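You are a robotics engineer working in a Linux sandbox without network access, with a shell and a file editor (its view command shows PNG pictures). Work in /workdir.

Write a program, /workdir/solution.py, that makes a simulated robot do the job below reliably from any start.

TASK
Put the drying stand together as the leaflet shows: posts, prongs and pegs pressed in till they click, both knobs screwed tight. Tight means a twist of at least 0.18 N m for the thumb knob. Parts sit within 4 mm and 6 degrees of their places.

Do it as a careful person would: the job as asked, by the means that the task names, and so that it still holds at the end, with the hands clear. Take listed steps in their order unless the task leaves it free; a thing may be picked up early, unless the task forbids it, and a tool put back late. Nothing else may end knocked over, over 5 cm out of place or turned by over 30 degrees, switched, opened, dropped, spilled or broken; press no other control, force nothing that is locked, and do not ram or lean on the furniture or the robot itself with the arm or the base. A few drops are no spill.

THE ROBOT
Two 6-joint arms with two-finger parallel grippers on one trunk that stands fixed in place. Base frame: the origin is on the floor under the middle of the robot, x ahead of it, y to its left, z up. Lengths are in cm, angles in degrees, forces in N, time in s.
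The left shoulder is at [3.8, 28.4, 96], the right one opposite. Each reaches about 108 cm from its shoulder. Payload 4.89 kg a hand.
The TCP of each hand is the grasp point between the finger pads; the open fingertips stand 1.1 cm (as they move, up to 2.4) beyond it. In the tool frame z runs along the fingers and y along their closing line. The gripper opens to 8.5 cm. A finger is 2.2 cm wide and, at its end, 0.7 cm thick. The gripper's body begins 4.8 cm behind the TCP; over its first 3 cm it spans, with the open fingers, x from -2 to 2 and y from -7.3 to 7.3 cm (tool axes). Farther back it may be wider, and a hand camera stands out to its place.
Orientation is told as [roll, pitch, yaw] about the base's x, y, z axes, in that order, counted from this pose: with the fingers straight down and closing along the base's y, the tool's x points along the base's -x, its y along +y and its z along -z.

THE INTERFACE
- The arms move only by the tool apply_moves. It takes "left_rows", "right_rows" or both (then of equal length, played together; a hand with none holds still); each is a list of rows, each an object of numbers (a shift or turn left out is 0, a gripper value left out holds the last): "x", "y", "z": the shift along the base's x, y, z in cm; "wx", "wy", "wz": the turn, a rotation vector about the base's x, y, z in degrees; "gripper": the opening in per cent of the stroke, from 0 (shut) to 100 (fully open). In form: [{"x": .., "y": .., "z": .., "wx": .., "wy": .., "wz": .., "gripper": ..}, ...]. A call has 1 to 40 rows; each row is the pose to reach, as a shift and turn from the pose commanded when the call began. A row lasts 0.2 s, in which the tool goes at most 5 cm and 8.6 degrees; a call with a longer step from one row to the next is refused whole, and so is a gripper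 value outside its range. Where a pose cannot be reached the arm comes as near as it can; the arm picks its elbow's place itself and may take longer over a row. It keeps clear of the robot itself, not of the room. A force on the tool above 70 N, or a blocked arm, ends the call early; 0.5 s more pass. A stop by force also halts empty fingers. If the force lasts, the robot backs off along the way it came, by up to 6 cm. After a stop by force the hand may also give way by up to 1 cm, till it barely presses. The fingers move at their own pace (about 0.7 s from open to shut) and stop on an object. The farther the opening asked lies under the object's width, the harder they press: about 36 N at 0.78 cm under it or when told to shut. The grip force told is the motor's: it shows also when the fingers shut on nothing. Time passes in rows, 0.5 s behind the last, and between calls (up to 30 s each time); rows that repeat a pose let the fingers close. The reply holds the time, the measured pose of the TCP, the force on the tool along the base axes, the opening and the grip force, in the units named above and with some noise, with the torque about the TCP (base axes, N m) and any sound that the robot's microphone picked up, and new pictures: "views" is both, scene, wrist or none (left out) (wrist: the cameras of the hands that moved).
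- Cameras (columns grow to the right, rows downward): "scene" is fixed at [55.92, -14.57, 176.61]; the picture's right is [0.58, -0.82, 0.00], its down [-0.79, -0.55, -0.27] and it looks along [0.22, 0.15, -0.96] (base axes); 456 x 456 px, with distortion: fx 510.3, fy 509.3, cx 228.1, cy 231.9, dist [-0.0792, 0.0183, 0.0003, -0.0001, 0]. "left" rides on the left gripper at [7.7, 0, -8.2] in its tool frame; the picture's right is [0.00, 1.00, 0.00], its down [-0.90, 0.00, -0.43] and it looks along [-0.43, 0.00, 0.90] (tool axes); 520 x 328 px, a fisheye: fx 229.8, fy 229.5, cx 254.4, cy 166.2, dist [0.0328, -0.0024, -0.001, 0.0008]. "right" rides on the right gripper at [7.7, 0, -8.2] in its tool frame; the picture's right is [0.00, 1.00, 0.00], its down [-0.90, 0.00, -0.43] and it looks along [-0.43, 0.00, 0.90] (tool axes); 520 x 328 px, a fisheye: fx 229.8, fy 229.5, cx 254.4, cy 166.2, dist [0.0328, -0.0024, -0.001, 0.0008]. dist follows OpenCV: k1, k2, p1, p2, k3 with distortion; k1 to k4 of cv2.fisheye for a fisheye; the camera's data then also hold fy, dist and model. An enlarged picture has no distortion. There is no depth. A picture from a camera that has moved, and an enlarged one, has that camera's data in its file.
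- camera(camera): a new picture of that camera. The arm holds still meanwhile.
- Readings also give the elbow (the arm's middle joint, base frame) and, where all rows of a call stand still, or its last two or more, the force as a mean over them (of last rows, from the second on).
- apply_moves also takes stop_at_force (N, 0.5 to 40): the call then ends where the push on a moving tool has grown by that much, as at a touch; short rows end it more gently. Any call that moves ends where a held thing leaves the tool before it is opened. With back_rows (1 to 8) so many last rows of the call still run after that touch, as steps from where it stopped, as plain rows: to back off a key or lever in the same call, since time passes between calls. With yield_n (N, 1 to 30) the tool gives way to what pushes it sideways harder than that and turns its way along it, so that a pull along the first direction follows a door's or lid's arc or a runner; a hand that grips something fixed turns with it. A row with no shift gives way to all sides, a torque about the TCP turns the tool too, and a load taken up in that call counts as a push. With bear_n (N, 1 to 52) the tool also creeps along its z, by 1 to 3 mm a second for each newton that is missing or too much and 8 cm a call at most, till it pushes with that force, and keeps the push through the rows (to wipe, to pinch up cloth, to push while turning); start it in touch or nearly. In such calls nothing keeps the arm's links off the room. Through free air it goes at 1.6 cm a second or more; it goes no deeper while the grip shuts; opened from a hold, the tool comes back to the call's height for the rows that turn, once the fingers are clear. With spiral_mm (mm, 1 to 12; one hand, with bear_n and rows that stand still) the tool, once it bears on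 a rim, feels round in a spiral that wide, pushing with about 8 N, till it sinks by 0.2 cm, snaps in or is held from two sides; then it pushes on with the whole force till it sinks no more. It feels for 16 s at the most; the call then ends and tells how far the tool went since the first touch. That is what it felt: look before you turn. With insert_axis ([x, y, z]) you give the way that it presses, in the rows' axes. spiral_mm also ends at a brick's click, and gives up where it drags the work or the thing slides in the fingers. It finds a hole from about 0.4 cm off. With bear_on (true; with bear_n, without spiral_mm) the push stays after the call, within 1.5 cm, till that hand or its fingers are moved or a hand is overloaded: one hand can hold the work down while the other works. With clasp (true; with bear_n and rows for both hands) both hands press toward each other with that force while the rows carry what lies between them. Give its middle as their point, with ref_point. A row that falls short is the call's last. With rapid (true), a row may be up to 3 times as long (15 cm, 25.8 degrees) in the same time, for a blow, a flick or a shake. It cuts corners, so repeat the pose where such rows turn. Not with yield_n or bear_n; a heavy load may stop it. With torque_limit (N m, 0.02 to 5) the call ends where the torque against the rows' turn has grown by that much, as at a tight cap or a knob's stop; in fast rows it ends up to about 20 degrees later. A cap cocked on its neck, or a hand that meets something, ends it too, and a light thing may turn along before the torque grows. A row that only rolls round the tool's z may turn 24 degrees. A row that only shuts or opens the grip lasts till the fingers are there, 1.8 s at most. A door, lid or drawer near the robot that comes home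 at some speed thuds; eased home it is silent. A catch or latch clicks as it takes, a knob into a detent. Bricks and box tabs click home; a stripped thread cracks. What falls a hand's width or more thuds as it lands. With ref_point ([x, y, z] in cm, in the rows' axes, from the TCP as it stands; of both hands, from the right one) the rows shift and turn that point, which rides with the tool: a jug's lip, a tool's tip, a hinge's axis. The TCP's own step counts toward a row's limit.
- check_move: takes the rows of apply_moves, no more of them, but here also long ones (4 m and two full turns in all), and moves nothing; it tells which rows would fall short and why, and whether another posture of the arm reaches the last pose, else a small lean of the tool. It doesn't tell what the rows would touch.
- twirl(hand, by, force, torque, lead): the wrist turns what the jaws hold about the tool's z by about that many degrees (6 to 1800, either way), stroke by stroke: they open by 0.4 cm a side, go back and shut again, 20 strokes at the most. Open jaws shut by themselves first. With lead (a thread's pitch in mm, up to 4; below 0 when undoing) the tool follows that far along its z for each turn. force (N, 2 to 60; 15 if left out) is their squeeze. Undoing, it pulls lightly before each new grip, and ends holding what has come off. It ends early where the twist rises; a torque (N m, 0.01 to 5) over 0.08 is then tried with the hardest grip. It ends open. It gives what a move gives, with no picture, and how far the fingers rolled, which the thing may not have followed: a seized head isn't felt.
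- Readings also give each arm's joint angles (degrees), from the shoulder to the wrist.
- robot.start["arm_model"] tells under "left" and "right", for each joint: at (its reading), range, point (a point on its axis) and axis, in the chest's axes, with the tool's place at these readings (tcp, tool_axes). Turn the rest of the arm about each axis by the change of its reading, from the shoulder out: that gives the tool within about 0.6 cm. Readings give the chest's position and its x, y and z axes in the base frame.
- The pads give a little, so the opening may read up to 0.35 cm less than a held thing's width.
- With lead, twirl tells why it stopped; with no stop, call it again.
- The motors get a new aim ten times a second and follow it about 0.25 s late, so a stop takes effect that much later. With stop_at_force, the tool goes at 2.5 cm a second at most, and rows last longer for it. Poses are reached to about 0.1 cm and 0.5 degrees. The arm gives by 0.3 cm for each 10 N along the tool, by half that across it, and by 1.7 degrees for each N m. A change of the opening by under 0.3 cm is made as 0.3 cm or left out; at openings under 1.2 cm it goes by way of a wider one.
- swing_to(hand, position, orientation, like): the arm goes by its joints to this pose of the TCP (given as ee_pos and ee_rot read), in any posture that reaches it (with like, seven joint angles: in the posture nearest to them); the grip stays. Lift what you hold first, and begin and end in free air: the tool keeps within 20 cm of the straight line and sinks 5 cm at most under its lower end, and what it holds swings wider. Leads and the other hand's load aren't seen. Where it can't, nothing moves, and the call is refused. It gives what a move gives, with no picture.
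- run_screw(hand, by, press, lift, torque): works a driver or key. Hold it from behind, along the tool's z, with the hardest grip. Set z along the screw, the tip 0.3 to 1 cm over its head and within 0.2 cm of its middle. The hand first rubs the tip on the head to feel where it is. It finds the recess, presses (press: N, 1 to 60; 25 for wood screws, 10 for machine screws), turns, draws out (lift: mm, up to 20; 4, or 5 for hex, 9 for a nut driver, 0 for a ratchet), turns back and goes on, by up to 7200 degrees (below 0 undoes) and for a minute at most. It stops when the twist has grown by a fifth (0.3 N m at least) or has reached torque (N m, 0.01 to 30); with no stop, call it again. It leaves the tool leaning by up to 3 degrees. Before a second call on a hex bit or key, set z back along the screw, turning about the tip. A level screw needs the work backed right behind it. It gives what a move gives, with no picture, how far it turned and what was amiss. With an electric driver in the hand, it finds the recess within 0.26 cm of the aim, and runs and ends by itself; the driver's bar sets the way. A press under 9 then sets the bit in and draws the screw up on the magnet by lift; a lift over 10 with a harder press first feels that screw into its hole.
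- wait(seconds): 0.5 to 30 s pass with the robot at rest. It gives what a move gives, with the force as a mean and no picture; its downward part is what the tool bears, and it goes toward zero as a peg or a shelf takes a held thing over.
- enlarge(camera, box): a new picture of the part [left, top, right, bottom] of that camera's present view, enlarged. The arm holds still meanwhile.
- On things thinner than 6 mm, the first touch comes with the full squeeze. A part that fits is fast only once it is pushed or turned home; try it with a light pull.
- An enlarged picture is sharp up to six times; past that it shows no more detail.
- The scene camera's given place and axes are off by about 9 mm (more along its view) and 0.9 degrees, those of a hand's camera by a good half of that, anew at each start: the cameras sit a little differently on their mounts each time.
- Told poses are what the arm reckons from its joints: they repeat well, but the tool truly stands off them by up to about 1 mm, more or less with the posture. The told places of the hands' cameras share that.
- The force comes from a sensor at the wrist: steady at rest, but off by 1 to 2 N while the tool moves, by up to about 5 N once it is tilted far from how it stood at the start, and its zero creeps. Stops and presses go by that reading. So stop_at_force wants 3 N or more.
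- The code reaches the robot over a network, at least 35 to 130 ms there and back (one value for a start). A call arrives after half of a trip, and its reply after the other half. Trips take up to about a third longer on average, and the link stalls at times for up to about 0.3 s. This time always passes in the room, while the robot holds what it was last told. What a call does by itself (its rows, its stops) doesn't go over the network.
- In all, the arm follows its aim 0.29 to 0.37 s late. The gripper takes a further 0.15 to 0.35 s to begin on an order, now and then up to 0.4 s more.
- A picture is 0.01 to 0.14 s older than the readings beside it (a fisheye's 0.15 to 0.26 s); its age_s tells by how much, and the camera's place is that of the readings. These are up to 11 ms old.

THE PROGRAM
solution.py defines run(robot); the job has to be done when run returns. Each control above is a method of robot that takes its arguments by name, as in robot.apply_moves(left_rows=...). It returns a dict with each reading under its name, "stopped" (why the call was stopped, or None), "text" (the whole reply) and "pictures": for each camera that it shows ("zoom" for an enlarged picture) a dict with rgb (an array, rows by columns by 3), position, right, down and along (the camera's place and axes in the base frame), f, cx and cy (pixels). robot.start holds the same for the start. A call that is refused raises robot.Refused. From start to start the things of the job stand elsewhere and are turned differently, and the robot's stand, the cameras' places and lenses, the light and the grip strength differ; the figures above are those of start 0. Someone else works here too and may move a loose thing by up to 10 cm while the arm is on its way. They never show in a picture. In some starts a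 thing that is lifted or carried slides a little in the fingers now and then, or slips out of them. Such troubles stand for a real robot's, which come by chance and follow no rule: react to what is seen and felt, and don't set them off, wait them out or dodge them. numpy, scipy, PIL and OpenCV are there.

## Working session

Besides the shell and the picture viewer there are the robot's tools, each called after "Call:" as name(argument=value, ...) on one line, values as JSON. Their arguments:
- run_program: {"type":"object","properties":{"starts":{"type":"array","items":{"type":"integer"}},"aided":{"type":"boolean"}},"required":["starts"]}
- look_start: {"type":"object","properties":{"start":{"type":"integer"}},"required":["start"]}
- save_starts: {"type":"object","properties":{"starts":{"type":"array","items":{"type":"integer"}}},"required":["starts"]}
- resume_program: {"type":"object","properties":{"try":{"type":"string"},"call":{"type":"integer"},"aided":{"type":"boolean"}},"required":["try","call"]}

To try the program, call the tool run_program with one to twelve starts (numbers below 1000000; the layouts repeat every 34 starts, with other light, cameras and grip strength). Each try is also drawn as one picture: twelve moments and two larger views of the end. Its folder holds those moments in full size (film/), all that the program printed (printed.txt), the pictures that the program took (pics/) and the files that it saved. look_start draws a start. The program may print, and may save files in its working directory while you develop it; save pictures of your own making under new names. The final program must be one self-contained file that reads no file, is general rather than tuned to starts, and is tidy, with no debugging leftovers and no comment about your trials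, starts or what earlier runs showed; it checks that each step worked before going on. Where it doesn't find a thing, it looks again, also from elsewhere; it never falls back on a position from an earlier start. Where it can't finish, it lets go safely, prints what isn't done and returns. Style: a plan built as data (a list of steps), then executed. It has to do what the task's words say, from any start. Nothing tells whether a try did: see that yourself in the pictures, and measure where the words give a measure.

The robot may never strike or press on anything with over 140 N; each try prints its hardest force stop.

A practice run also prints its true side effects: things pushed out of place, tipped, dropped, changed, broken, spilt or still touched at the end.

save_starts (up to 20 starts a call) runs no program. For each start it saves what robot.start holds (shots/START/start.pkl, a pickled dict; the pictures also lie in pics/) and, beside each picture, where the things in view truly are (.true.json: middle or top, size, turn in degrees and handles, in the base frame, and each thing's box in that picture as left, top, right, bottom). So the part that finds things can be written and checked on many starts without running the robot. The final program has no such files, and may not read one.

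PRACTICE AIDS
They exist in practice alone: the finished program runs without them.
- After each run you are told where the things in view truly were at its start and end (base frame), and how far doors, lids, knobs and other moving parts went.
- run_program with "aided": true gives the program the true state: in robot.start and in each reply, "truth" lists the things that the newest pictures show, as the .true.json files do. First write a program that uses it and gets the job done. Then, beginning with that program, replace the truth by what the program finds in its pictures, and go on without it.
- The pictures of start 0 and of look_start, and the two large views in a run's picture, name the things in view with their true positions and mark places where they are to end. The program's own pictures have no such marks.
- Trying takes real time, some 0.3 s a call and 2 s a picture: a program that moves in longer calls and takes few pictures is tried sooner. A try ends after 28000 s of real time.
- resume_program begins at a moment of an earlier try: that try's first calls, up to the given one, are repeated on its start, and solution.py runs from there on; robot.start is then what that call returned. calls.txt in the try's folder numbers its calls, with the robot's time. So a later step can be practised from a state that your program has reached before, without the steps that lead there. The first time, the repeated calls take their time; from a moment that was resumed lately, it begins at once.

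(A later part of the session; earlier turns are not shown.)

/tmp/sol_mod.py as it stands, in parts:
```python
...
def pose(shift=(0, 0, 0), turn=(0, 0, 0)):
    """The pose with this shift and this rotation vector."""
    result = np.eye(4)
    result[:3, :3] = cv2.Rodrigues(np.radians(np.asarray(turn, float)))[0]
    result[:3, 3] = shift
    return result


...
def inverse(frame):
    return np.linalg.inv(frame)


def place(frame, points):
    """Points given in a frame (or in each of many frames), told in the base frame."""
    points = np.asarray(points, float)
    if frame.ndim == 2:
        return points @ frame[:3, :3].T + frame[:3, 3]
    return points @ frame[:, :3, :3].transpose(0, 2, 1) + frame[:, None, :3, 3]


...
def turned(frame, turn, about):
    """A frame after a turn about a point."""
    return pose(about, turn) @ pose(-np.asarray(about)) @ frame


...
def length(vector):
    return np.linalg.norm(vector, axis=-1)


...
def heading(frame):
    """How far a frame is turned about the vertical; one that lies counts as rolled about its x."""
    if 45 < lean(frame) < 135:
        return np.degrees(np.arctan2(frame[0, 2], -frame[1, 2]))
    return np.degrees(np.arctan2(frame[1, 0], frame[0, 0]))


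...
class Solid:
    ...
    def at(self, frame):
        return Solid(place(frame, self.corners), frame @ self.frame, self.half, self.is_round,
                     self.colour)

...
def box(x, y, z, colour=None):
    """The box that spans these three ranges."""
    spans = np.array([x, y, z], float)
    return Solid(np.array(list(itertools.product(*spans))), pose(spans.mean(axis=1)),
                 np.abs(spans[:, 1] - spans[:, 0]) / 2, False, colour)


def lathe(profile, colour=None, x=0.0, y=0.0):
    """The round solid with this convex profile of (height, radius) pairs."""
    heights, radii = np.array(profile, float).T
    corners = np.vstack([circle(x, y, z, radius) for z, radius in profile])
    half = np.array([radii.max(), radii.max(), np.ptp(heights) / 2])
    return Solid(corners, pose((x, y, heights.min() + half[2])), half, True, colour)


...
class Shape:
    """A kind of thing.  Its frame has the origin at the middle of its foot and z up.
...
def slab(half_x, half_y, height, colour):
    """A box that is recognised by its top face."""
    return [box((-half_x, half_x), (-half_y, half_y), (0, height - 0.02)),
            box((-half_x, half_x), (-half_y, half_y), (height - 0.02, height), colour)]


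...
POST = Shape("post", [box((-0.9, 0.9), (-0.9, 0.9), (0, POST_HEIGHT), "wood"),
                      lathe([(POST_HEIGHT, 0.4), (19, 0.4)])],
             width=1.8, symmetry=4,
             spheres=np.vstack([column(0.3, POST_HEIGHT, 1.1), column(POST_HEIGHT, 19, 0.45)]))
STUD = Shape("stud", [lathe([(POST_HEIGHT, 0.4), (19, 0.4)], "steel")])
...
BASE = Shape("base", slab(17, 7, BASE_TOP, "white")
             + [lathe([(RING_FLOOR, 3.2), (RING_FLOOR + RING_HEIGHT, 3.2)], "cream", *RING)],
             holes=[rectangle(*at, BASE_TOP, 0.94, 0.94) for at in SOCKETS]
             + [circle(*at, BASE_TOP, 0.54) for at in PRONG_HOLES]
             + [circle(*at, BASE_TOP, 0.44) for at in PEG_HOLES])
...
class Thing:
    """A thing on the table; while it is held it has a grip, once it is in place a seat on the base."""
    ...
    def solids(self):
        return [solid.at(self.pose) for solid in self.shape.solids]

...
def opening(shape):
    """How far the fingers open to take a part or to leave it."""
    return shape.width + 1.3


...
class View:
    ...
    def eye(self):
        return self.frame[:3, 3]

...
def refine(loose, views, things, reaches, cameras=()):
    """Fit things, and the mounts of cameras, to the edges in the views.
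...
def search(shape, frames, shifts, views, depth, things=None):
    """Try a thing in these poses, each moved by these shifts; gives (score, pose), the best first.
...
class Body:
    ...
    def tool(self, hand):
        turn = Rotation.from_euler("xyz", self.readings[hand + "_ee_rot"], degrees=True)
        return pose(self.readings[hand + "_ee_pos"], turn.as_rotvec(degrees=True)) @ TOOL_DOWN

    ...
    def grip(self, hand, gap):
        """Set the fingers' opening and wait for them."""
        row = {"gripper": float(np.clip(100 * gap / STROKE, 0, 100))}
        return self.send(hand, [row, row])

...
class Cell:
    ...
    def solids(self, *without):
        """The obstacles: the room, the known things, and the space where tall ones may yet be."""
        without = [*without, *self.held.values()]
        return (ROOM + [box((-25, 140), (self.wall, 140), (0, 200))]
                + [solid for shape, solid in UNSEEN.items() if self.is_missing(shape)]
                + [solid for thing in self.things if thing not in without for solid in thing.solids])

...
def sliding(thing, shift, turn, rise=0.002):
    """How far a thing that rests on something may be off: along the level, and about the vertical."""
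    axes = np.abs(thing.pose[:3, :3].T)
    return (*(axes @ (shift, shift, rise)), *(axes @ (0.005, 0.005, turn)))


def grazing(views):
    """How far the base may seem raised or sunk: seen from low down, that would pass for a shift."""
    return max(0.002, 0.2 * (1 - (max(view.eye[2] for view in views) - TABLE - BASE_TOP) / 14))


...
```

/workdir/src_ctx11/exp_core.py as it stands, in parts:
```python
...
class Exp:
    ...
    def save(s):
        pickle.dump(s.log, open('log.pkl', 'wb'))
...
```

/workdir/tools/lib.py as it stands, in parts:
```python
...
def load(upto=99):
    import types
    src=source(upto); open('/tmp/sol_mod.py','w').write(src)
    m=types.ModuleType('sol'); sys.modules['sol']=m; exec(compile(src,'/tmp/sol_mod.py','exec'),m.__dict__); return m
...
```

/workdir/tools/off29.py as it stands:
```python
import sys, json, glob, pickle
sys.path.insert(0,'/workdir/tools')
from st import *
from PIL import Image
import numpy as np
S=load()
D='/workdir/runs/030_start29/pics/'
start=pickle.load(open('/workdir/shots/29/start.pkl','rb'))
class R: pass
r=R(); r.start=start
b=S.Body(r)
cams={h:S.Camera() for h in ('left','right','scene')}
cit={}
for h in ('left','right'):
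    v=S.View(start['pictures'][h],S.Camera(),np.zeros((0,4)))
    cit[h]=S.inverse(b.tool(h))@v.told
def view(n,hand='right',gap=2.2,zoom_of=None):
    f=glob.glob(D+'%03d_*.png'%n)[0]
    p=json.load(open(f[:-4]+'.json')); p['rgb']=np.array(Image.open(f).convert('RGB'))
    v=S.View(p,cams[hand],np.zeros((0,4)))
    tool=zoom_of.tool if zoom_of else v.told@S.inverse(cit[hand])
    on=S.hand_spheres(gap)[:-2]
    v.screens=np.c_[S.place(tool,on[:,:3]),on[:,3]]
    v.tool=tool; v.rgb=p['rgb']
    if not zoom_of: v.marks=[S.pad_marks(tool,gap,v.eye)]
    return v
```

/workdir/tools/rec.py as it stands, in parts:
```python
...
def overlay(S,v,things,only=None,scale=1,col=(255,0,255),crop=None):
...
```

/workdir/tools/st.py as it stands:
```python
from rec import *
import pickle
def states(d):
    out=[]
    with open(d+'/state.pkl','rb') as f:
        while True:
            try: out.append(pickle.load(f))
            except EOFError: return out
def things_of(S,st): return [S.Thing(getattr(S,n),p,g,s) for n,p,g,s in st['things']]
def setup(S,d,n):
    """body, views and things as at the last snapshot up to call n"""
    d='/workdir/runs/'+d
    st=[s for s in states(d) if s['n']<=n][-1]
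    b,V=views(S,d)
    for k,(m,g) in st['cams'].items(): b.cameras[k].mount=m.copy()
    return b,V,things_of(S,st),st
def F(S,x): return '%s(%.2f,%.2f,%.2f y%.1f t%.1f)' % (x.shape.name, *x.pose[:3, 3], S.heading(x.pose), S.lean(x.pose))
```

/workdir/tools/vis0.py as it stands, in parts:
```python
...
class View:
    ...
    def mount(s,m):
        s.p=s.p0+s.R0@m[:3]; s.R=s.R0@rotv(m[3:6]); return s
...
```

View /workdir/pics/o29.png

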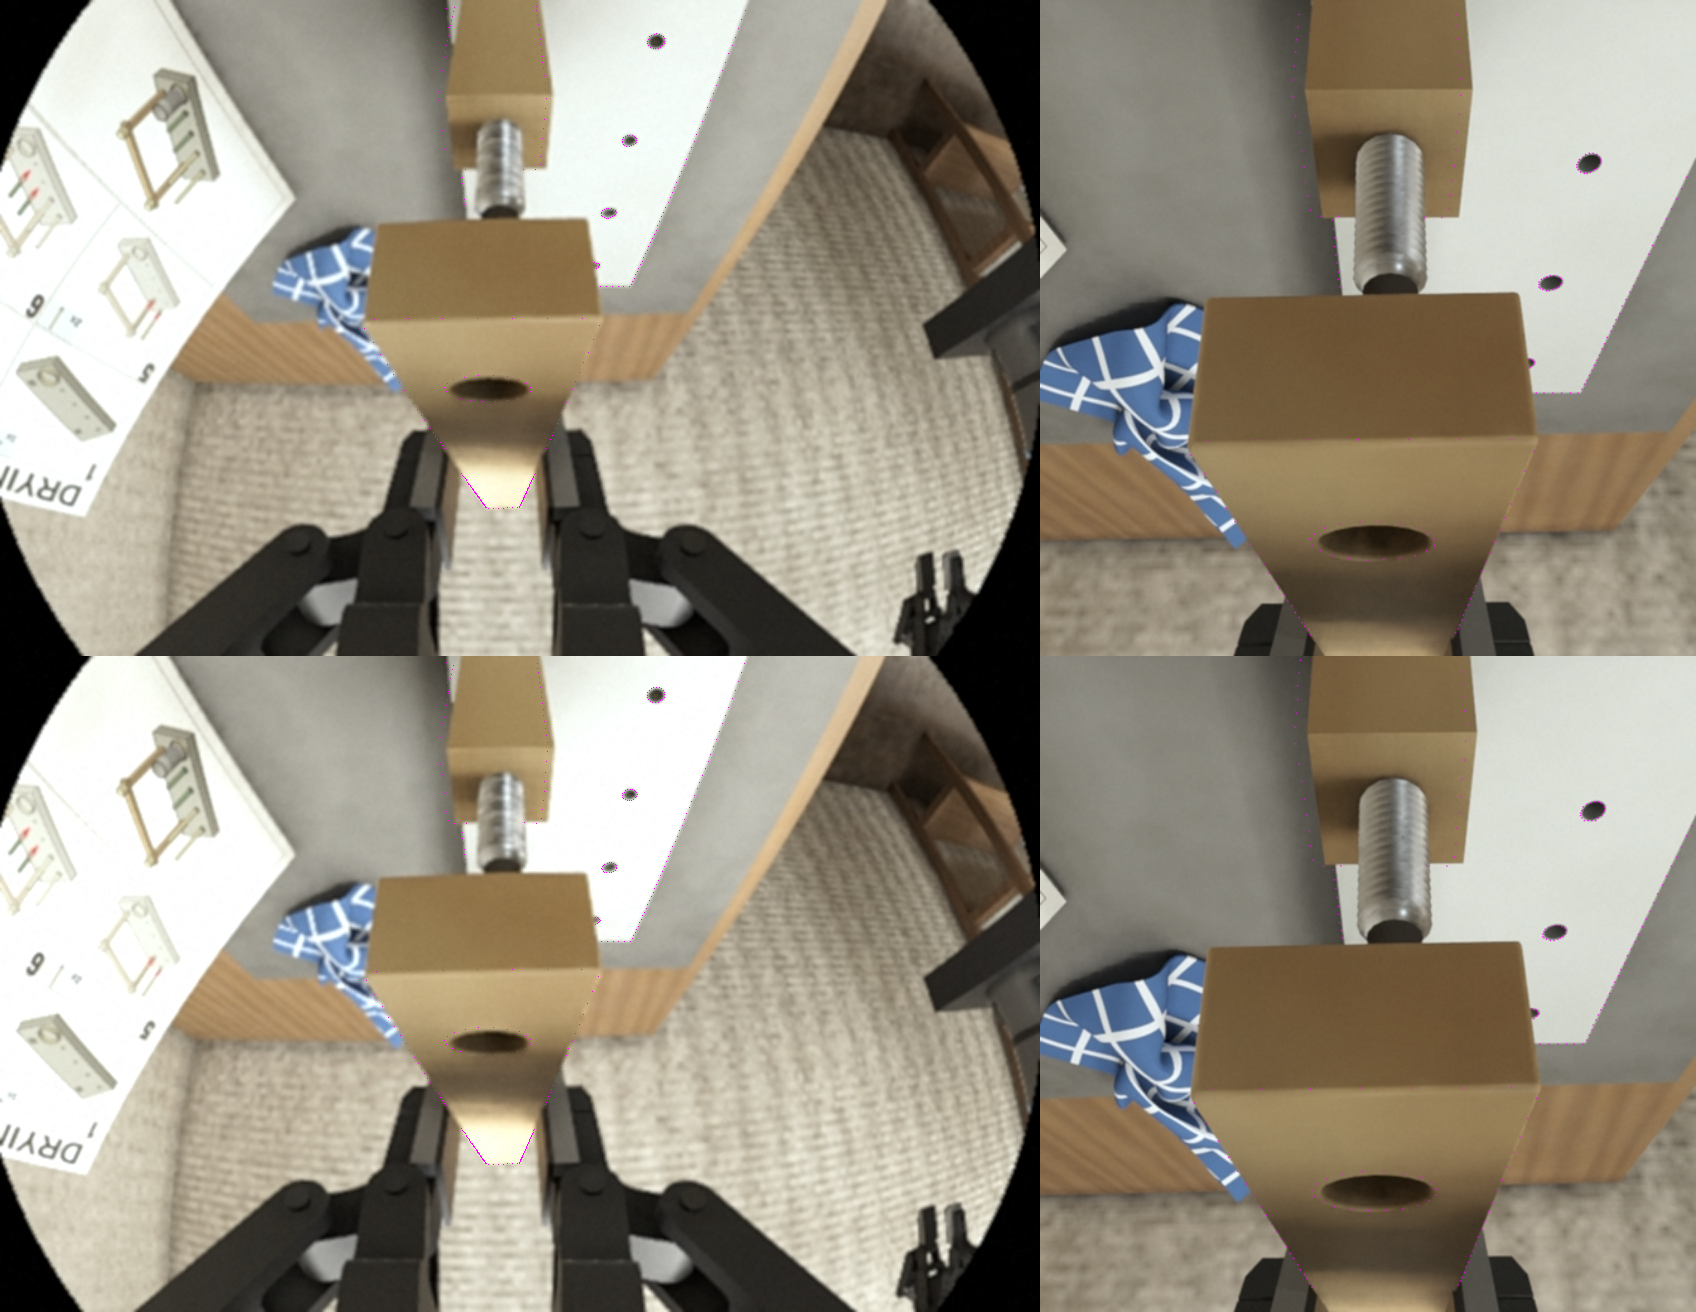

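```bash
cd /workdir; python - <<'EOF'
import json
for t in json.load(open('/workdir/shots/29/pics/000_scene.true.json')) if 0 else []: print(t)
EOF
ls shots/29 shots/29/pics; cat shots/29/pics/*scene.true.json | cut -c1-700; cat > /tmp/b.py <<'EOF'
exec(open('/workdir/tools/off29.py').read())
import cv2
g=S.opening(S.POST)
V=[view(n,gap=g) for n in (21,23,26,28)]
base=S.Thing(S.BASE,S.pose((79.0,20.9,74),(0,0,-92)))
cs=[cams['right']]
S.refine({base:S.sliding(base,1,2)},V,[],(1.5,1.0,.6,.45,.45),cs)
S.refine({base:S.sliding(base,.2,1)},V,[],(.3,.3,.2,.12),cs)
b0=base.pose.copy()
ims=[]
TOP=S.Shape('top',S.slab(0.9,0.9,17,'wood')[:1]+[S.box((-.9,.9),(-.9,.9),(16.98,17),'wood'),S.lathe([(17,.4),(19,.4)],'steel')])
for n in (161,188,314,355):
    w=view(n); z=view(n+1,zoom_of=w)
    base.pose=b0.copy()
    posts=[S.Thing(S.POST,base.pose@S.pose((*s,0.8)),None,S.pose((*s,0.8))) for s in S.SOCKETS]
    seat=base.pose@S.pose((0,4.6,17.8+3.585))
    frames=[S.turned(seat,t*S.UP,seat[:3,3]) for t in (-1,0,1)]
    sft=np.array([(x,y,zz) for x in np.arange(-.6,.61,.15) for y in np.arange(-.6,.61,.15) for zz in np.arange(-.6,.61,.15)])
    rail=S.Thing(S.RAIL,S.search(S.RAIL,frames,sft,[w,z],0.15,[])[0][1])
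    rail.grip=S.inverse(rail.pose)@w.tool
    S.refine({rail:(0.3,0.2,0.2,0.2,0.6,0.6)},[w,z],[base]+posts,(0.3,0.15,0.08,0.05))
    things=[base,rail]+posts
    S.refine({base:S.sliding(base,.2,.3,S.grazing([w]))},[w],things,S.FINE)
    for p in posts: p.pose=base.pose@p.seat
    near=min(posts,key=lambda p:S.length(p.middle-w.eye))
    top=S.Thing(TOP,near.pose.copy())
    if n in (161,314): ims.append(cv2.resize(overlay(S,z,[rail,top],scale=2,col=(255,0,0)),(900,900)))
    sh=S.refine({top:(0.3,0.3,0.02,.005,.005,.005)},[w,z],[rail],(0.4,0.25,0.15,0.08,0.05))[top]
    print(n,F(S,near),'top',round(sh,2),(top.pose-near.pose)[:3,3].round(3),'railhole',S.place(rail.pose,np.array([(12,0,0),(-12,0,0)])).round(2).tolist())
    if n in (161,314): ims.append(cv2.resize(overlay(S,z,[rail,top],scale=2,col=(255,0,0)),(900,900)))
im=np.vstack([np.hstack(ims[:2]),np.hstack(ims[2:])])
Image.fromarray(im).save('/workdir/pics/o29.png')
EOF
python /tmp/b.py
```

```text
shots/29:
pics
start.pkl

shots/29/pics:
000_left.json
000_left.png
000_left.true.json
000_right.json
000_right.png
000_right.true.json
000_scene.json
000_scene.png
000_scene.true.json
{"time_s": 0.0, "things": [{"name": "drying stand base", "centre": [79.0, 20.9, 76.1], "size": [34.0, 14.0, 4.3], "yaw": -92.0, "tilt": 0, "foot_top_z": [74.0, 78.3], "box": [67, 250, 214, 379]}, {"name": "cloth rail", "centre": [77.7, -30.2, 75.9], "size": [28.0, 2.2, 1.2], "yaw": -90.0, "tilt": 5, "foot_top_z": [74.0, 77.8], "box": [258, 166, 340, 230]}, {"name": "chopstick holder", "centre": [81.3, -6.5, 79.2], "size": [5.4, 5.4, 8.8], "yaw": 180.0, "tilt": 0, "foot_top_z": [74.8, 83.6], "box": [212, 220, 234, 250]}, {"name": "wooden post", "centre": [87.7, -4.0, 84.3], "size": [1.8, 1.8, 19.0], "yaw": -90.0, "tilt": 0, "foot_top_z":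 [74.8, 93.8], "box": [190, 200, 206, 231]}, {"name": "t
161 post(83.56,8.66,74.80 y-92.0 t0.0) top 0.84 [-0.133  0.05  -0.015] railhole [[83.58, 8.79, 95.3], [84.28, 32.78, 95.23]]
188 post(83.56,8.60,74.80 y-92.0 t0.0) top 0.83 [-0.146  0.065 -0.015] railhole [[83.65, 8.53, 95.3], [84.41, 32.52, 95.37]]
314 post(83.55,8.65,74.80 y-92.0 t0.0) top 0.82 [-0.127  0.027 -0.02 ] railhole [[83.62, 8.87, 95.24], [84.4, 32.85, 95.25]]
355 post(83.54,8.64,74.80 y-92.0 t0.0) top 0.83 [-0.134  0.052 -0.019] railhole [[83.66, 8.58, 95.4], [84.46, 32.57, 95.27]]
```

View /workdir/pics/o29.png

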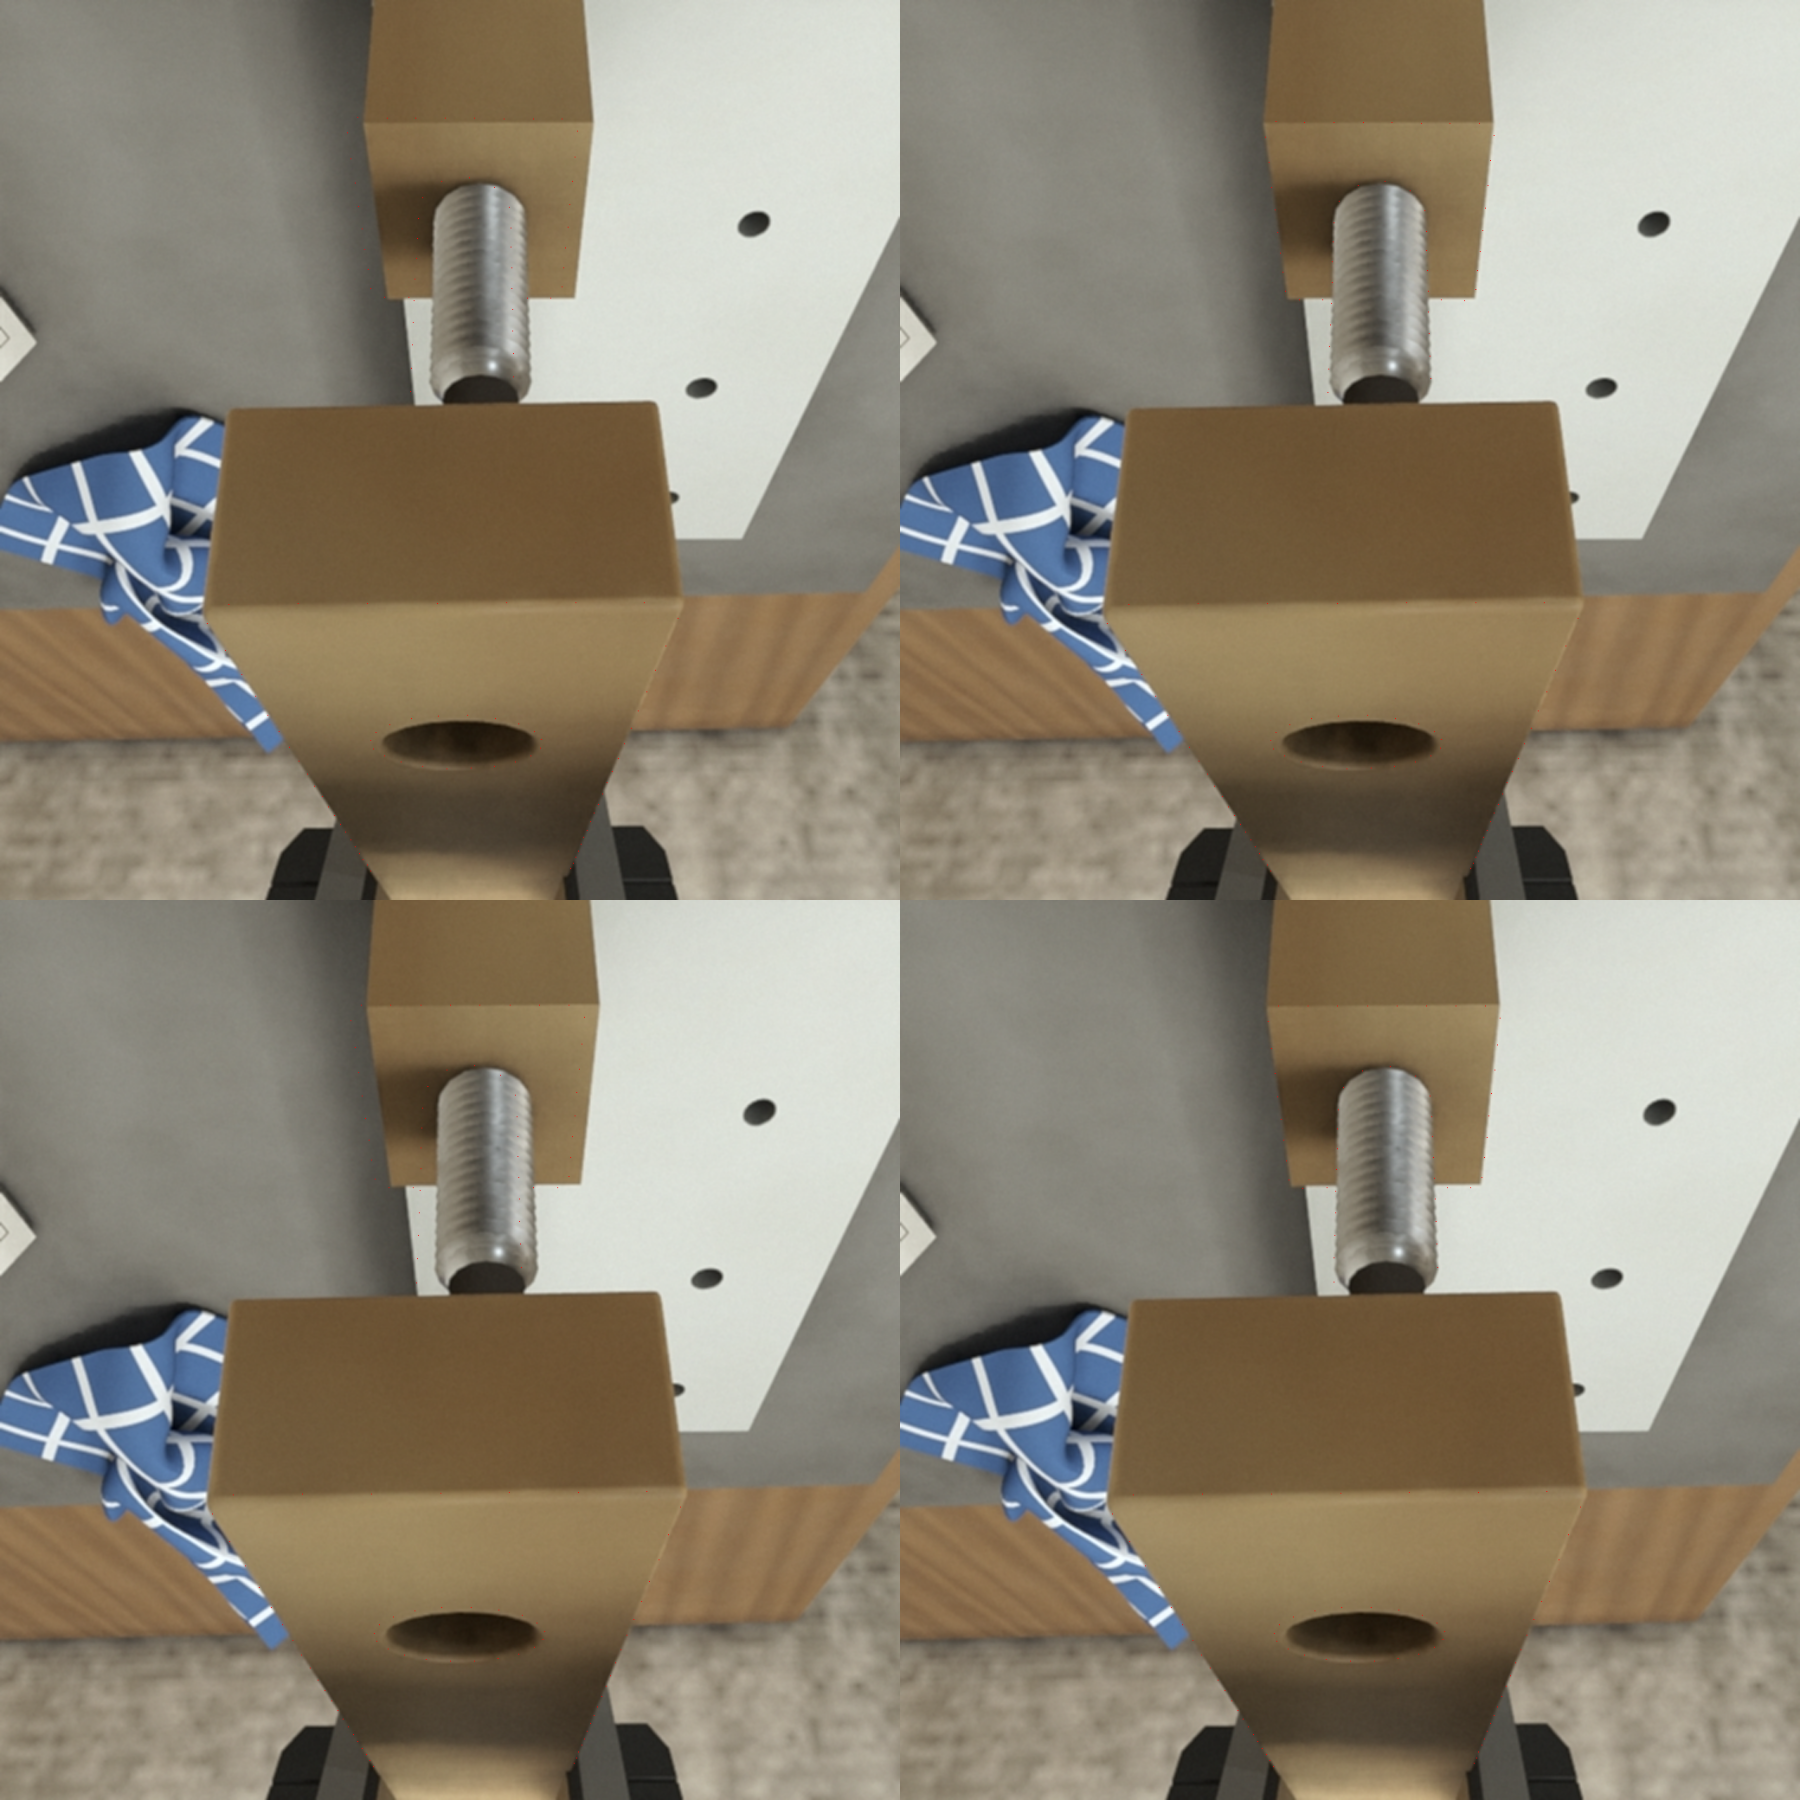

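```bash
cd /workdir; cat > /tmp/c.py <<'EOF'
exec(open('/workdir/tools/off29.py').read())
import cv2
g=S.opening(S.POST)
V=[view(n,'left',gap=g) for n in (9,11,14,16)]+[view(n,gap=g) for n in (21,23,26,28)]
for v in V: print(v.eye.round(1), round(S.heading(v.tool)), np.degrees(np.arccos(-v.tool[2,2])).round(0))
base=S.Thing(S.BASE,S.pose((79.0,20.9,74),(0,0,-92)))
cs=[cams['left'],cams['right']]
S.refine({base:S.sliding(base,1,2)},V,[],(1.5,1.0,.6,.45,.45),cs)
print(S.refine({base:S.sliding(base,.2,1)},V,[],(.3,.3,.2,.12),cs)[base],F(S,base),cams['right'].mount.round(3),cams['left'].mount.round(3))
b0=base.pose.copy()
for v in V:
    base.pose=b0.copy(); s=S.refine({base:S.sliding(base,.5,1)},[v],[],S.FINE)[base]; print(round(s,2),F(S,base))
pickle.dump(({k:c.mount for k,c in cams.items()},{k:c.grey for k,c in cams.items()},b0),open('/tmp/c29.pkl','wb'))
TOP=S.Shape('top',S.slab(0.9,0.9,17,'wood')[:1]+[S.box((-.9,.9),(-.9,.9),(16.98,17),'wood'),S.lathe([(17,.4),(19,.4)],'steel')])
for n in (161,188,314,355):
    w=view(n); z=view(n+1,zoom_of=w)
    base.pose=b0.copy()
    posts=[S.Thing(S.POST,base.pose@S.pose((*s,0.8)),None,S.pose((*s,0.8))) for s in S.SOCKETS]
    seat=base.pose@S.pose((0,4.6,17.8+3.585))
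    frames=[S.turned(seat,t*S.UP,seat[:3,3]) for t in (-1,0,1)]
    sft=np.array([(x,y,zz) for x in np.arange(-.6,.61,.15) for y in np.arange(-.6,.61,.15) for zz in np.arange(-.6,.61,.15)])
    rail=S.Thing(S.RAIL,S.search(S.RAIL,frames,sft,[w,z],0.15,[])[0][1])
    rail.grip=S.inverse(rail.pose)@w.tool
    S.refine({rail:(0.3,0.2,0.2,1,0.6,0.6)},[w,z],[base]+posts,(0.3,0.15,0.08,0.05))
    rail.grip=S.inverse(rail.pose)@w.tool
    things=[base,rail]+posts
    S.refine({base:S.sliding(base,.2,.3,S.grazing([w]))},[w],things,S.FINE)
    for p in posts: p.pose=base.pose@p.seat
    near=min(posts,key=lambda p:S.length(p.middle-w.eye))
    top=S.Thing(TOP,near.pose.copy())
    sh=S.refine({top:(0.3,0.3,0.02,.005,.005,.005)},[w,z],[rail],(0.4,0.25,0.15,0.08,0.05))[top]
    print(n,F(S,base),F(S,near),'top',round(sh,2),(top.pose-near.pose)[:3,3].round(3),'holes',S.place(rail.pose,np.array([(12,0,0),(-12,0,0)])).round(2).tolist(),'grip',rail.grip[:3,3].round(2),rail.grip[:3,1].round(3))
EOF
python /tmp/c.py
```

```text
[ 77.9  26.1 108.5] 99 0.0
[ 61.2  25.7 104.5] 163 28.0
[ 74.8  21.6 111. ] 164 15.0
[ 74.9  16.3 108.5] -132 0.0
[ 64.4  15.2 108.5] 156 0.0
[ 65.    8.6 104.5] -139 28.0
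[ 65.4   9.  108.5] -139 0.0
[ 71.4   7.1 108.5] -74 0.0
0.7112561383318333 base(79.11,20.94,74.00 y-91.9 t0.0) [ 0.101 -0.677  0.345 -0.054  0.757  0.175] [-0.429 -0.639  0.013 -0.467  0.249 -0.201]
0.75 base(79.07,20.89,74.00 y-91.8 t0.0)
0.82 base(79.09,20.90,74.00 y-91.9 t0.0)
0.78 base(79.11,20.94,74.00 y-92.0 t0.0)
0.89 base(79.08,21.00,74.00 y-92.0 t0.0)
0.56 base(79.17,21.05,74.00 y-91.9 t0.0)
0.77 base(79.16,20.92,74.00 y-91.8 t0.0)
0.77 base(79.10,20.95,74.00 y-91.9 t0.0)
0.55 base(79.16,20.85,74.00 y-91.9 t0.0)
161 base(79.38,20.71,74.00 y-91.7 t0.0) post(83.61,8.58,74.80 y-91.7 t0.0) top 0.86 [-0.136  0.108 -0.014] holes [[83.63, 8.77, 95.3], [84.19, 32.76, 95.19]] grip [6.7  0.01 2.25] [-0.006 -1.     0.016]
188 base(79.36,20.65,74.00 y-91.8 t0.0) post(83.59,8.51,74.80 y-91.8 t0.0) top 0.83 [-0.143  0.134 -0.014] holes [[83.69, 8.51, 95.3], [84.31, 32.51, 95.33]] grip [ 6.57 -0.01  2.31] [-0.008 -1.     0.002]
314 base(79.36,20.70,74.00 y-91.7 t0.0) post(83.60,8.57,74.80 y-91.7 t0.0) top 0.83 [-0.129  0.09  -0.018] holes [[83.66, 8.85, 95.25], [84.31, 32.84, 95.21]] grip [6.73 0.01 2.29] [-0.006 -1.     0.017]
355 base(79.36,20.69,74.00 y-91.8 t0.0) post(83.59,8.56,74.80 y-91.8 t0.0) top 0.82 [-0.14   0.113 -0.017] holes [[83.71, 8.57, 95.4], [84.37, 32.56, 95.23]] grip [ 6.73 -0.    2.28] [-0.006 -1.     0.009]
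```

```bash
cd /workdir; cat > /tmp/d.py <<'EOF'
exec(open('/workdir/tools/off29.py').read())
import cv2
m,gr,b0=pickle.load(open('/tmp/c29.pkl','rb'))
for k in m: cams[k].mount=m[k]; cams[k].grey=gr[k]
base=S.Thing(S.BASE,b0)
STAND=S.Shape('base',S.BASE.solids+[solid.at(S.pose((*at,0.8))) for at in S.SOCKETS for solid in (S.POST.solids[0],*S.STUD.solids)],holes=S.BASE.holes[2:])
seatl=S.pose((0,4.6,17.8))
ims=[]
import time
for n in (161,188,230,314,355,396,479):
    w=view(n); z=view(n+1,zoom_of=w)
    base.pose=b0.copy()
    posts=[S.Thing(S.POST,base.pose@S.pose((*s,0.8)),None,S.pose((*s,0.8))) for s in S.SOCKETS]
    seat=base.pose@S.pose((0,4.6,17.8+3.585))
    frames=[S.turned(seat,t*S.UP,seat[:3,3]) for t in (-1,0,1)]
    sft=np.array([(x,y,zz) for x in np.arange(-.6,.61,.15) for y in np.arange(-.6,.61,.15) for zz in np.arange(-.6,.61,.15)])
    rail=S.Thing(S.RAIL,S.search(S.RAIL,frames,sft,[w,z],0.15,[])[0][1])
    rail.grip=S.inverse(rail.pose)@w.tool
    S.refine({rail:(0.3,0.2,0.2,.2,0.6,0.6)},[w,z],[base]+posts,(0.3,0.15,0.08,0.05))
    rail.grip=S.inverse(rail.pose)@w.tool
    things=[base,rail]+posts
    S.refine({base:S.sliding(base,.2,.3,S.grazing([w]))},[w],things,S.FINE)
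    t0=time.time()
    stand=S.Thing(STAND,base.pose)
    sh=S.refine({stand:(0.4,0.4,0.3,0.7,0.7,0.7)},[w,z],[rail],(0.4,0.25,0.15,0.1))[stand]
    studs=np.array([(12,4.6,19.8),(-12,4.6,19.8)])
    old,new=S.place(base.pose,studs),S.place(stand.pose,studs)
    tn=stand.pose@seatl@rail.grip; to=base.pose@seatl@rail.grip
    print(n,round(sh,2),F(S,stand),'d',(new-old).round(2).tolist(),'tool old',to[:3,3].round(2),round(S.heading(to),2),'new',tn[:3,3].round(2),round(S.heading(tn),2),round(time.time()-t0,1))
    if n in (161,): ims+= [overlay(S,w,[stand,rail],scale=2,col=(255,0,0)),cv2.resize(overlay(S,z,[stand,rail],scale=1,col=(255,0,0)),(656,656))]
ideal=b0@seatl; print('ideal',S.place(ideal,(6.7,0,2.25)).round(2),S.heading(ideal))
Image.fromarray(np.hstack(ims)).save('/workdir/pics/o29.png')
EOF
python /tmp/d.py
```

```text
161 0.91 base(79.32,20.83,73.90 y-91.6 t0.4) d [[-0.15, 0.15, -0.06], [-0.2, 0.16, -0.09]] tool old [83.75 13.88 94.05] -92.0 new [83.59 14.03 93.98] -91.58 0.1
188 0.88 base(79.27,20.82,73.87 y-91.6 t0.3) d [[-0.15, 0.2, -0.1], [-0.21, 0.2, -0.12]] tool old [83.74 13.94 94.11] -92.11 new [83.58 14.14 94.  ] -91.78 0.1
230 0.91 base(79.27,20.83,73.87 y-91.6 t0.2) d [[-0.13, 0.18, -0.1], [-0.17, 0.18, -0.12]] tool old [83.72 13.98 94.12] -92.14 new [83.58 14.15 94.02] -91.87 0.1
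314 0.91 base(79.31,20.81,73.87 y-91.6 t0.3) d [[-0.14, 0.15, -0.09], [-0.18, 0.15, -0.12]] tool old [83.74 13.84 94.09] -92.2 new [83.6  13.99 93.99] -91.85 0.1
355 0.89 base(79.30,20.83,73.87 y-91.6 t0.3) d [[-0.15, 0.18, -0.09], [-0.2, 0.18, -0.12]] tool old [83.74 13.83 94.08] -92.26 new [83.58 14.01 93.98] -91.89 0.1
396 0.9 base(79.30,20.83,73.88 y-91.6 t0.3) d [[-0.15, 0.17, -0.08], [-0.19, 0.18, -0.1]] tool old [83.73 13.82 94.08] -92.18 new [83.57 13.99 93.99] -91.81 0.1
479 0.9 base(79.33,20.81,73.87 y-91.6 t0.4) d [[-0.16, 0.16, -0.09], [-0.22, 0.16, -0.11]] tool old [83.78 14.   94.02] -92.23 new [83.6  14.16 93.93] -91.78 0.1
ideal [83.49 14.09 94.05] -91.89509417138858
```

```bash
cd /workdir; cat tools/rec.py | sed -n 1,19p; sed -n 31,60p tools/rec.py; cat src/dev_rec.py; ls -d runs/028*; grep -n -i "rail" runs/028_start241/printed.txt | head -20 | cut -c1-200
```

```text
from lib import *
import pickle,cv2,numpy as np
from sheet import sheet
def records(d):
    out=[]
    with open(d+'/rec.pkl','rb') as f:
        while True:
            try: n,k,r=pickle.load(f)
            except EOFError: return out
            for p in r['pictures'].values(): p['rgb']=cv2.imdecode(p['rgb'],1)
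            out.append((n,k,r))
def views(S,d):
    """all pictures of a run as Views (index, cam, view, reply)"""
    R=records(d); rb=type('R',(),{'start':R[0][2]}); b=S.Body(rb); V=[]
    for i,(n,k,r) in enumerate(R[1:],1):
        if 'left_ee_pos' in r: b.readings=r
        for c,p in r['pictures'].items():
            cam=k.get('camera',c); v=S.View(p,b.cameras[cam],b.screens()); v.rgb=p['rgb']; v.cam=cam; v.index=i; v.truth=r.get('truth'); v.tools={h:b.tool(h) for h in S.HANDS}; v.gaps={h:b.gap(h) for h in S.HANDS}; V.append(v)
    return b,V
def iviews(S,d,keep=lambda i,k,r:True):
    """like views(), but one at a time; yields (body, view)"""
    b=None
    with open(d+'/rec.pkl','rb') as f:
        i=-1
        while True:
            try: n,k,r=pickle.load(f); i+=1
            except Exception: return
            if b is None: b=S.Body(type('R',(),{'start':r})); continue
            if 'left_ee_pos' in r: b.readings=r
            for c,p in r['pictures'].items():
                cam=k.get('camera',c)
                if b.cameras[cam].grey is not None and not keep(i,k,r): continue
                p['rgb']=cv2.imdecode(p['rgb'],1); v=S.View(p,b.cameras[cam],b.screens()); v.rgb=p['rgb']; v.cam=cam; v.index=i; v.truth=r.get('truth'); v.tools={h:b.tool(h) for h in S.HANDS}; v.gaps={h:b.gap(h) for h in S.HANDS}
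                yield b,v


# ---- development recorder
import pickle as _pk, time as _tm, traceback as _tb, sys as _sys
class _Rec:
    def __init__(s, robot):
        s._r = robot; s.start = robot.start; s.Refused = robot.Refused; s.n = -1; s.t0 = _tm.time(); s.t = 0; s.truth = []
        s._put('start', {}, robot.start)
    def _put(s, name, k, r):
        r = dict(r); r['pictures'] = {c: {**p, 'rgb': cv2.imencode('.jpg', p['rgb'], [1, 98, cv2.IMWRITE_JPEG_SAMPLING_FACTOR, cv2.IMWRITE_JPEG_SAMPLING_FACTOR_444])[1]} for c, p in (r.get('pictures') or {}).items()}
        with open('rec.pkl', 'wb' if name == 'start' else 'ab') as f: _pk.dump((name, k, r), f)
        s.n += 1; s.t = r.get('time', s.t); s.truth = r.get('truth') if r['pictures'] else s.truth
        if r.get('heard') or (r.get('stopped') and 'as was asked' not in r['stopped']): L('!!', r.get('heard'), r.get('stopped'))
    def __getattr__(s, name):
        def call(**k):
            if _tm.time() - s.t0 > CAP: raise _Cap('wall cap')
            r = getattr(s._r, name)(**k); s._put(name, k, r); return r
        return call
def _f(x):
    if isinstance(x, Thing): return '%s(%.2f,%.2f,%.2f y%.1f t%.1f)' % (x.shape.name, *x.pose[:3, 3], heading(x.pose), lean(x.pose))
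    if isinstance(x, (np.ndarray, list, tuple)): return '[' + ' '.join(map(_f, x)) + ']'
    if isinstance(x, (float, np.floating)): return '%.2f' % x
    return str(x)
def L(*a):
    with open('log.txt', 'a') as f: f.write('%d t%.0f ' % (REC.n, REC.t) + ' '.join(map(_f, a)) + '\n')
def _true(t):
    c = [o for o in REC.truth or [] if o['name'].endswith(t.shape.name)]
    if not c: return ''
    o = min(c, key=lambda o: length(t.middle[:2] - o['centre'][:2])); return 'T%s z%.1f y%d t%d' % (o['centre'], o['foot_top_z'][0], o.get('yaw', 0), o.get('tilt', 0))
def _wrap(name, after=None, before=None):
    f = globals()[name]
    def g(*a, **k):
        x = before and before(*a, **k); r = f(*a, **k)
        if after: after(r, x, *a, **k)
        return r
    globals()[name] = g
def _snap(cell, tag):
    st = dict(things=[(next(k for k, v in globals().items() if v is t.shape), t.pose, t.grip, t.seat) for t in cell.things], held={h: cell.things.index(p) for h, p in cell.held.items() if p in cell.things},
              cams={k: (c.mount, c.grey) for k, c in cell.body.cameras.items()}, aim=dict(cell.body.aim), n=REC.n, tag=tag, t=REC.t, tools={h: cell.body.tool(h) for h in HANDS})
    with open('state.pkl', 'ab') as f: _pk.dump(st, f)
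_SH = []
_wrap('refine', lambda r, x, *a, **k: _SH.extend(r.values()))
_wrap('attempt', None, lambda cell, step: (L('==', step.name), _snap(cell, step.name)))
_wrap('review', lambda r, x, cell: L(' review', [t.shape.name for t in cell.things]))
_wrap('best_sighting', lambda r, x, cell, shape: r[1] and L('found', r[1][0], _true(r[1][0]), 'q', r[0], len(r[1])))
_wrap('align_scene', lambda r, x, cell: L('  scene', cell.body.cameras['scene'].mount, _SH[-8 if cell.all(BOARD) else -1:]))
_wrap('measure', lambda r, x, part, *a: L(' measure', part, '->', r))
_wrap('plan_transfer', lambda r, t, part, *a: L(' plan', part.shape.name, r and (r.hand, r.cost, 'tilt', lean(r.grip @ TOOL_DOWN), r.grip[:3, 3]), '%.1fs' % (_tm.process_time() - t)), lambda *a: _tm.process_time())
_wrap('is_gone', lambda r, n, c, t, *a: len(_SH) > n and _SH[-1] < .4 and L('  gone?', t.shape.name, _SH[-1]), lambda *a: len(_SH))
_AG = []
_wrap('agreement', lambda r, x, *a: _AG.append(r))
_wrap('refit_load', lambda r, g, cell, h, v: L('  load', 'a', [_AG.pop(0) for _ in list(_AG)], 'dfoot', (inverse(g[0] @ inverse(cell.held[h].grip)) )[:3, 3], 'rot', turn_between(np.eye(4), inverse(g[0] @ inverse(cell.held[h].grip))) , cell.held[h], _true(cell.held[h]), 'gap', cell.body.gap(h)), lambda cell, h, v: (_snap(cell, 'load'), (cell.held[h].grip, _SH[-1]))[1])
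_wrap('line_up', lambda r, x, cell, h, step: L('  lined', 'q', _SH[-2:], cell.base, 'sweep', r[0].sweep, 'turn', turn_between(cell.carried(h).pose, r[1])))
_wrap('lower', lambda r, x, cell, h, p, lowest, f: L('  down', f, '->', r, 'lat', (cell.carried(h).pose[:3, 3] - p)[:2], 'F', cell.body.force(h) - cell.body.idle[h]))
_wrap('ease_in', lambda r, x, cell, h, p, i: L('  eased ->', r, 'lat', (cell.carried(h).pose[:3, 3] - p)[:2]))
_wrap('stroke', lambda r, x, b, h, axis, angle, *a, **k: angle > 0 and L('   stroke', angle, r, 'z', b.tool(h)[2, 3], 'F', b.force(h) - b.idle[h], 'tw', twist(b, h, axis), 'gap', b.gap(h)))
_wrap('tighten', lambda r, x, b, h, axis, sweep, idle: L('   tighten', r, 'idle', idle))
_wrap('close_on', lambda r, x, cell, t: t.part.shape is not KNOB and L('  grip', cell.body.readings[t.hand + '_grasp_force'], cell.body.gap(t.hand)))
_wrap('reach_for', lambda r, x, cell, t, v: L('  reach', t.hand, t.part, _true(t.part), 'q', _SH[-2:], 'sweep', v.sweep))
_wrap('confirm_board', lambda r, x, *a: L('  board', r[0], _SH[-16:]))
_wrap('plan_shove', lambda r, x, part, *a: L(' shove', part, r and (r[0], lean(r[1] @ TOOL_DOWN), r[2])))
_wrap('is_fast', lambda r, x, *a: L('  fast', r))
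_wrap('seen_in_seat', lambda r, x, cell, step, v, g: L('  sits', r, _SH[-1], r and _true(r), cell.base, _true(cell.base)))
_push = Body.bear_more
def _p(s, h, force):
    r = _push(s, h, force)
    L('   more', force, 'z', s.tool(h)[2, 3], 'F', s.force(h) - s.idle[h], s.tool(h)[:2, 3])
    return r
Body.bear_more = _p
_ti = Trouble.__init__
def _t(s, *a, **k): _ti(s, *a, **k); L('TROUBLE', *a); _TR.append('%d:%s' % (REC.t, a[0][:50]))
Trouble.__init__ = _t; _TR = []
_run = run; CAP = 6000
class _Cap(Exception): pass
def _restore(robot):
    import glob
    for p in sorted(glob.glob('/workdir/runs/*/state.pkl'))[::-1]:
        with open(p, 'rb') as f:
            while True:
                try: st = _pk.load(f)
                except Exception: break
                if abs(st.get('t', -9) - robot.start['time']) < 3 and st['tag'] != 'load' and all(length(np.array(robot.start[h + '_ee_pos']) - st['tools'][h][:3, 3]) < .3 for h in HANDS):
                    cell = Cell(robot); cell.things = [Thing(globals()[n], *r) for n, *r in st['things']]
                    cell.held = {h: cell.things[i] for h, i in st['held'].items()}; cell.body.aim = st['aim']; cell.wall = max([62] + [b.pose[1, 3] + 49 for b in cell.all(BASE)])
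                    for k, (m, g) in st['cams'].items(): cell.body.cameras[k].mount, cell.body.cameras[k].grey = m, g
                    cell.scene = cell.first_scene = cell.body.look('scene') if cell.things else None
                    L('resumed', p, st['n'], st['tag']); return cell, st['tag']
def _resume(robot):
    cell, tag = _restore(robot); plan = make_plan()
    plan = plan[[s.name for s in plan].index(tag):]
    if 'experiment' in globals(): return experiment(cell, plan)
    globals()['Cell'] = lambda r: cell; globals()['make_plan'] = lambda: plan
    _run(robot)
def run(robot):
    global REC
    REC = _Rec(robot); t = _tm.time(), _tm.process_time()
    try: _resume(REC) if robot.start.get('time', 0) > 1 else _run(REC)
    except _Cap: print('CAP')
    except Exception: L(_tb.format_exc()); print(_tb.format_exc()[-400:])
    print(_TR[:8], 'wall %.0f cpu %.0f' % (_tm.time() - t[0], _tm.process_time() - t[1]))
runs/028_start205
runs/028_start219
runs/028_start241
runs/028_start243
runs/028_start246
runs/028_start248
runs/028_start249
runs/028_start250
runs/028_start254
runs/028_start255
runs/028_start256
runs/028_start260
```

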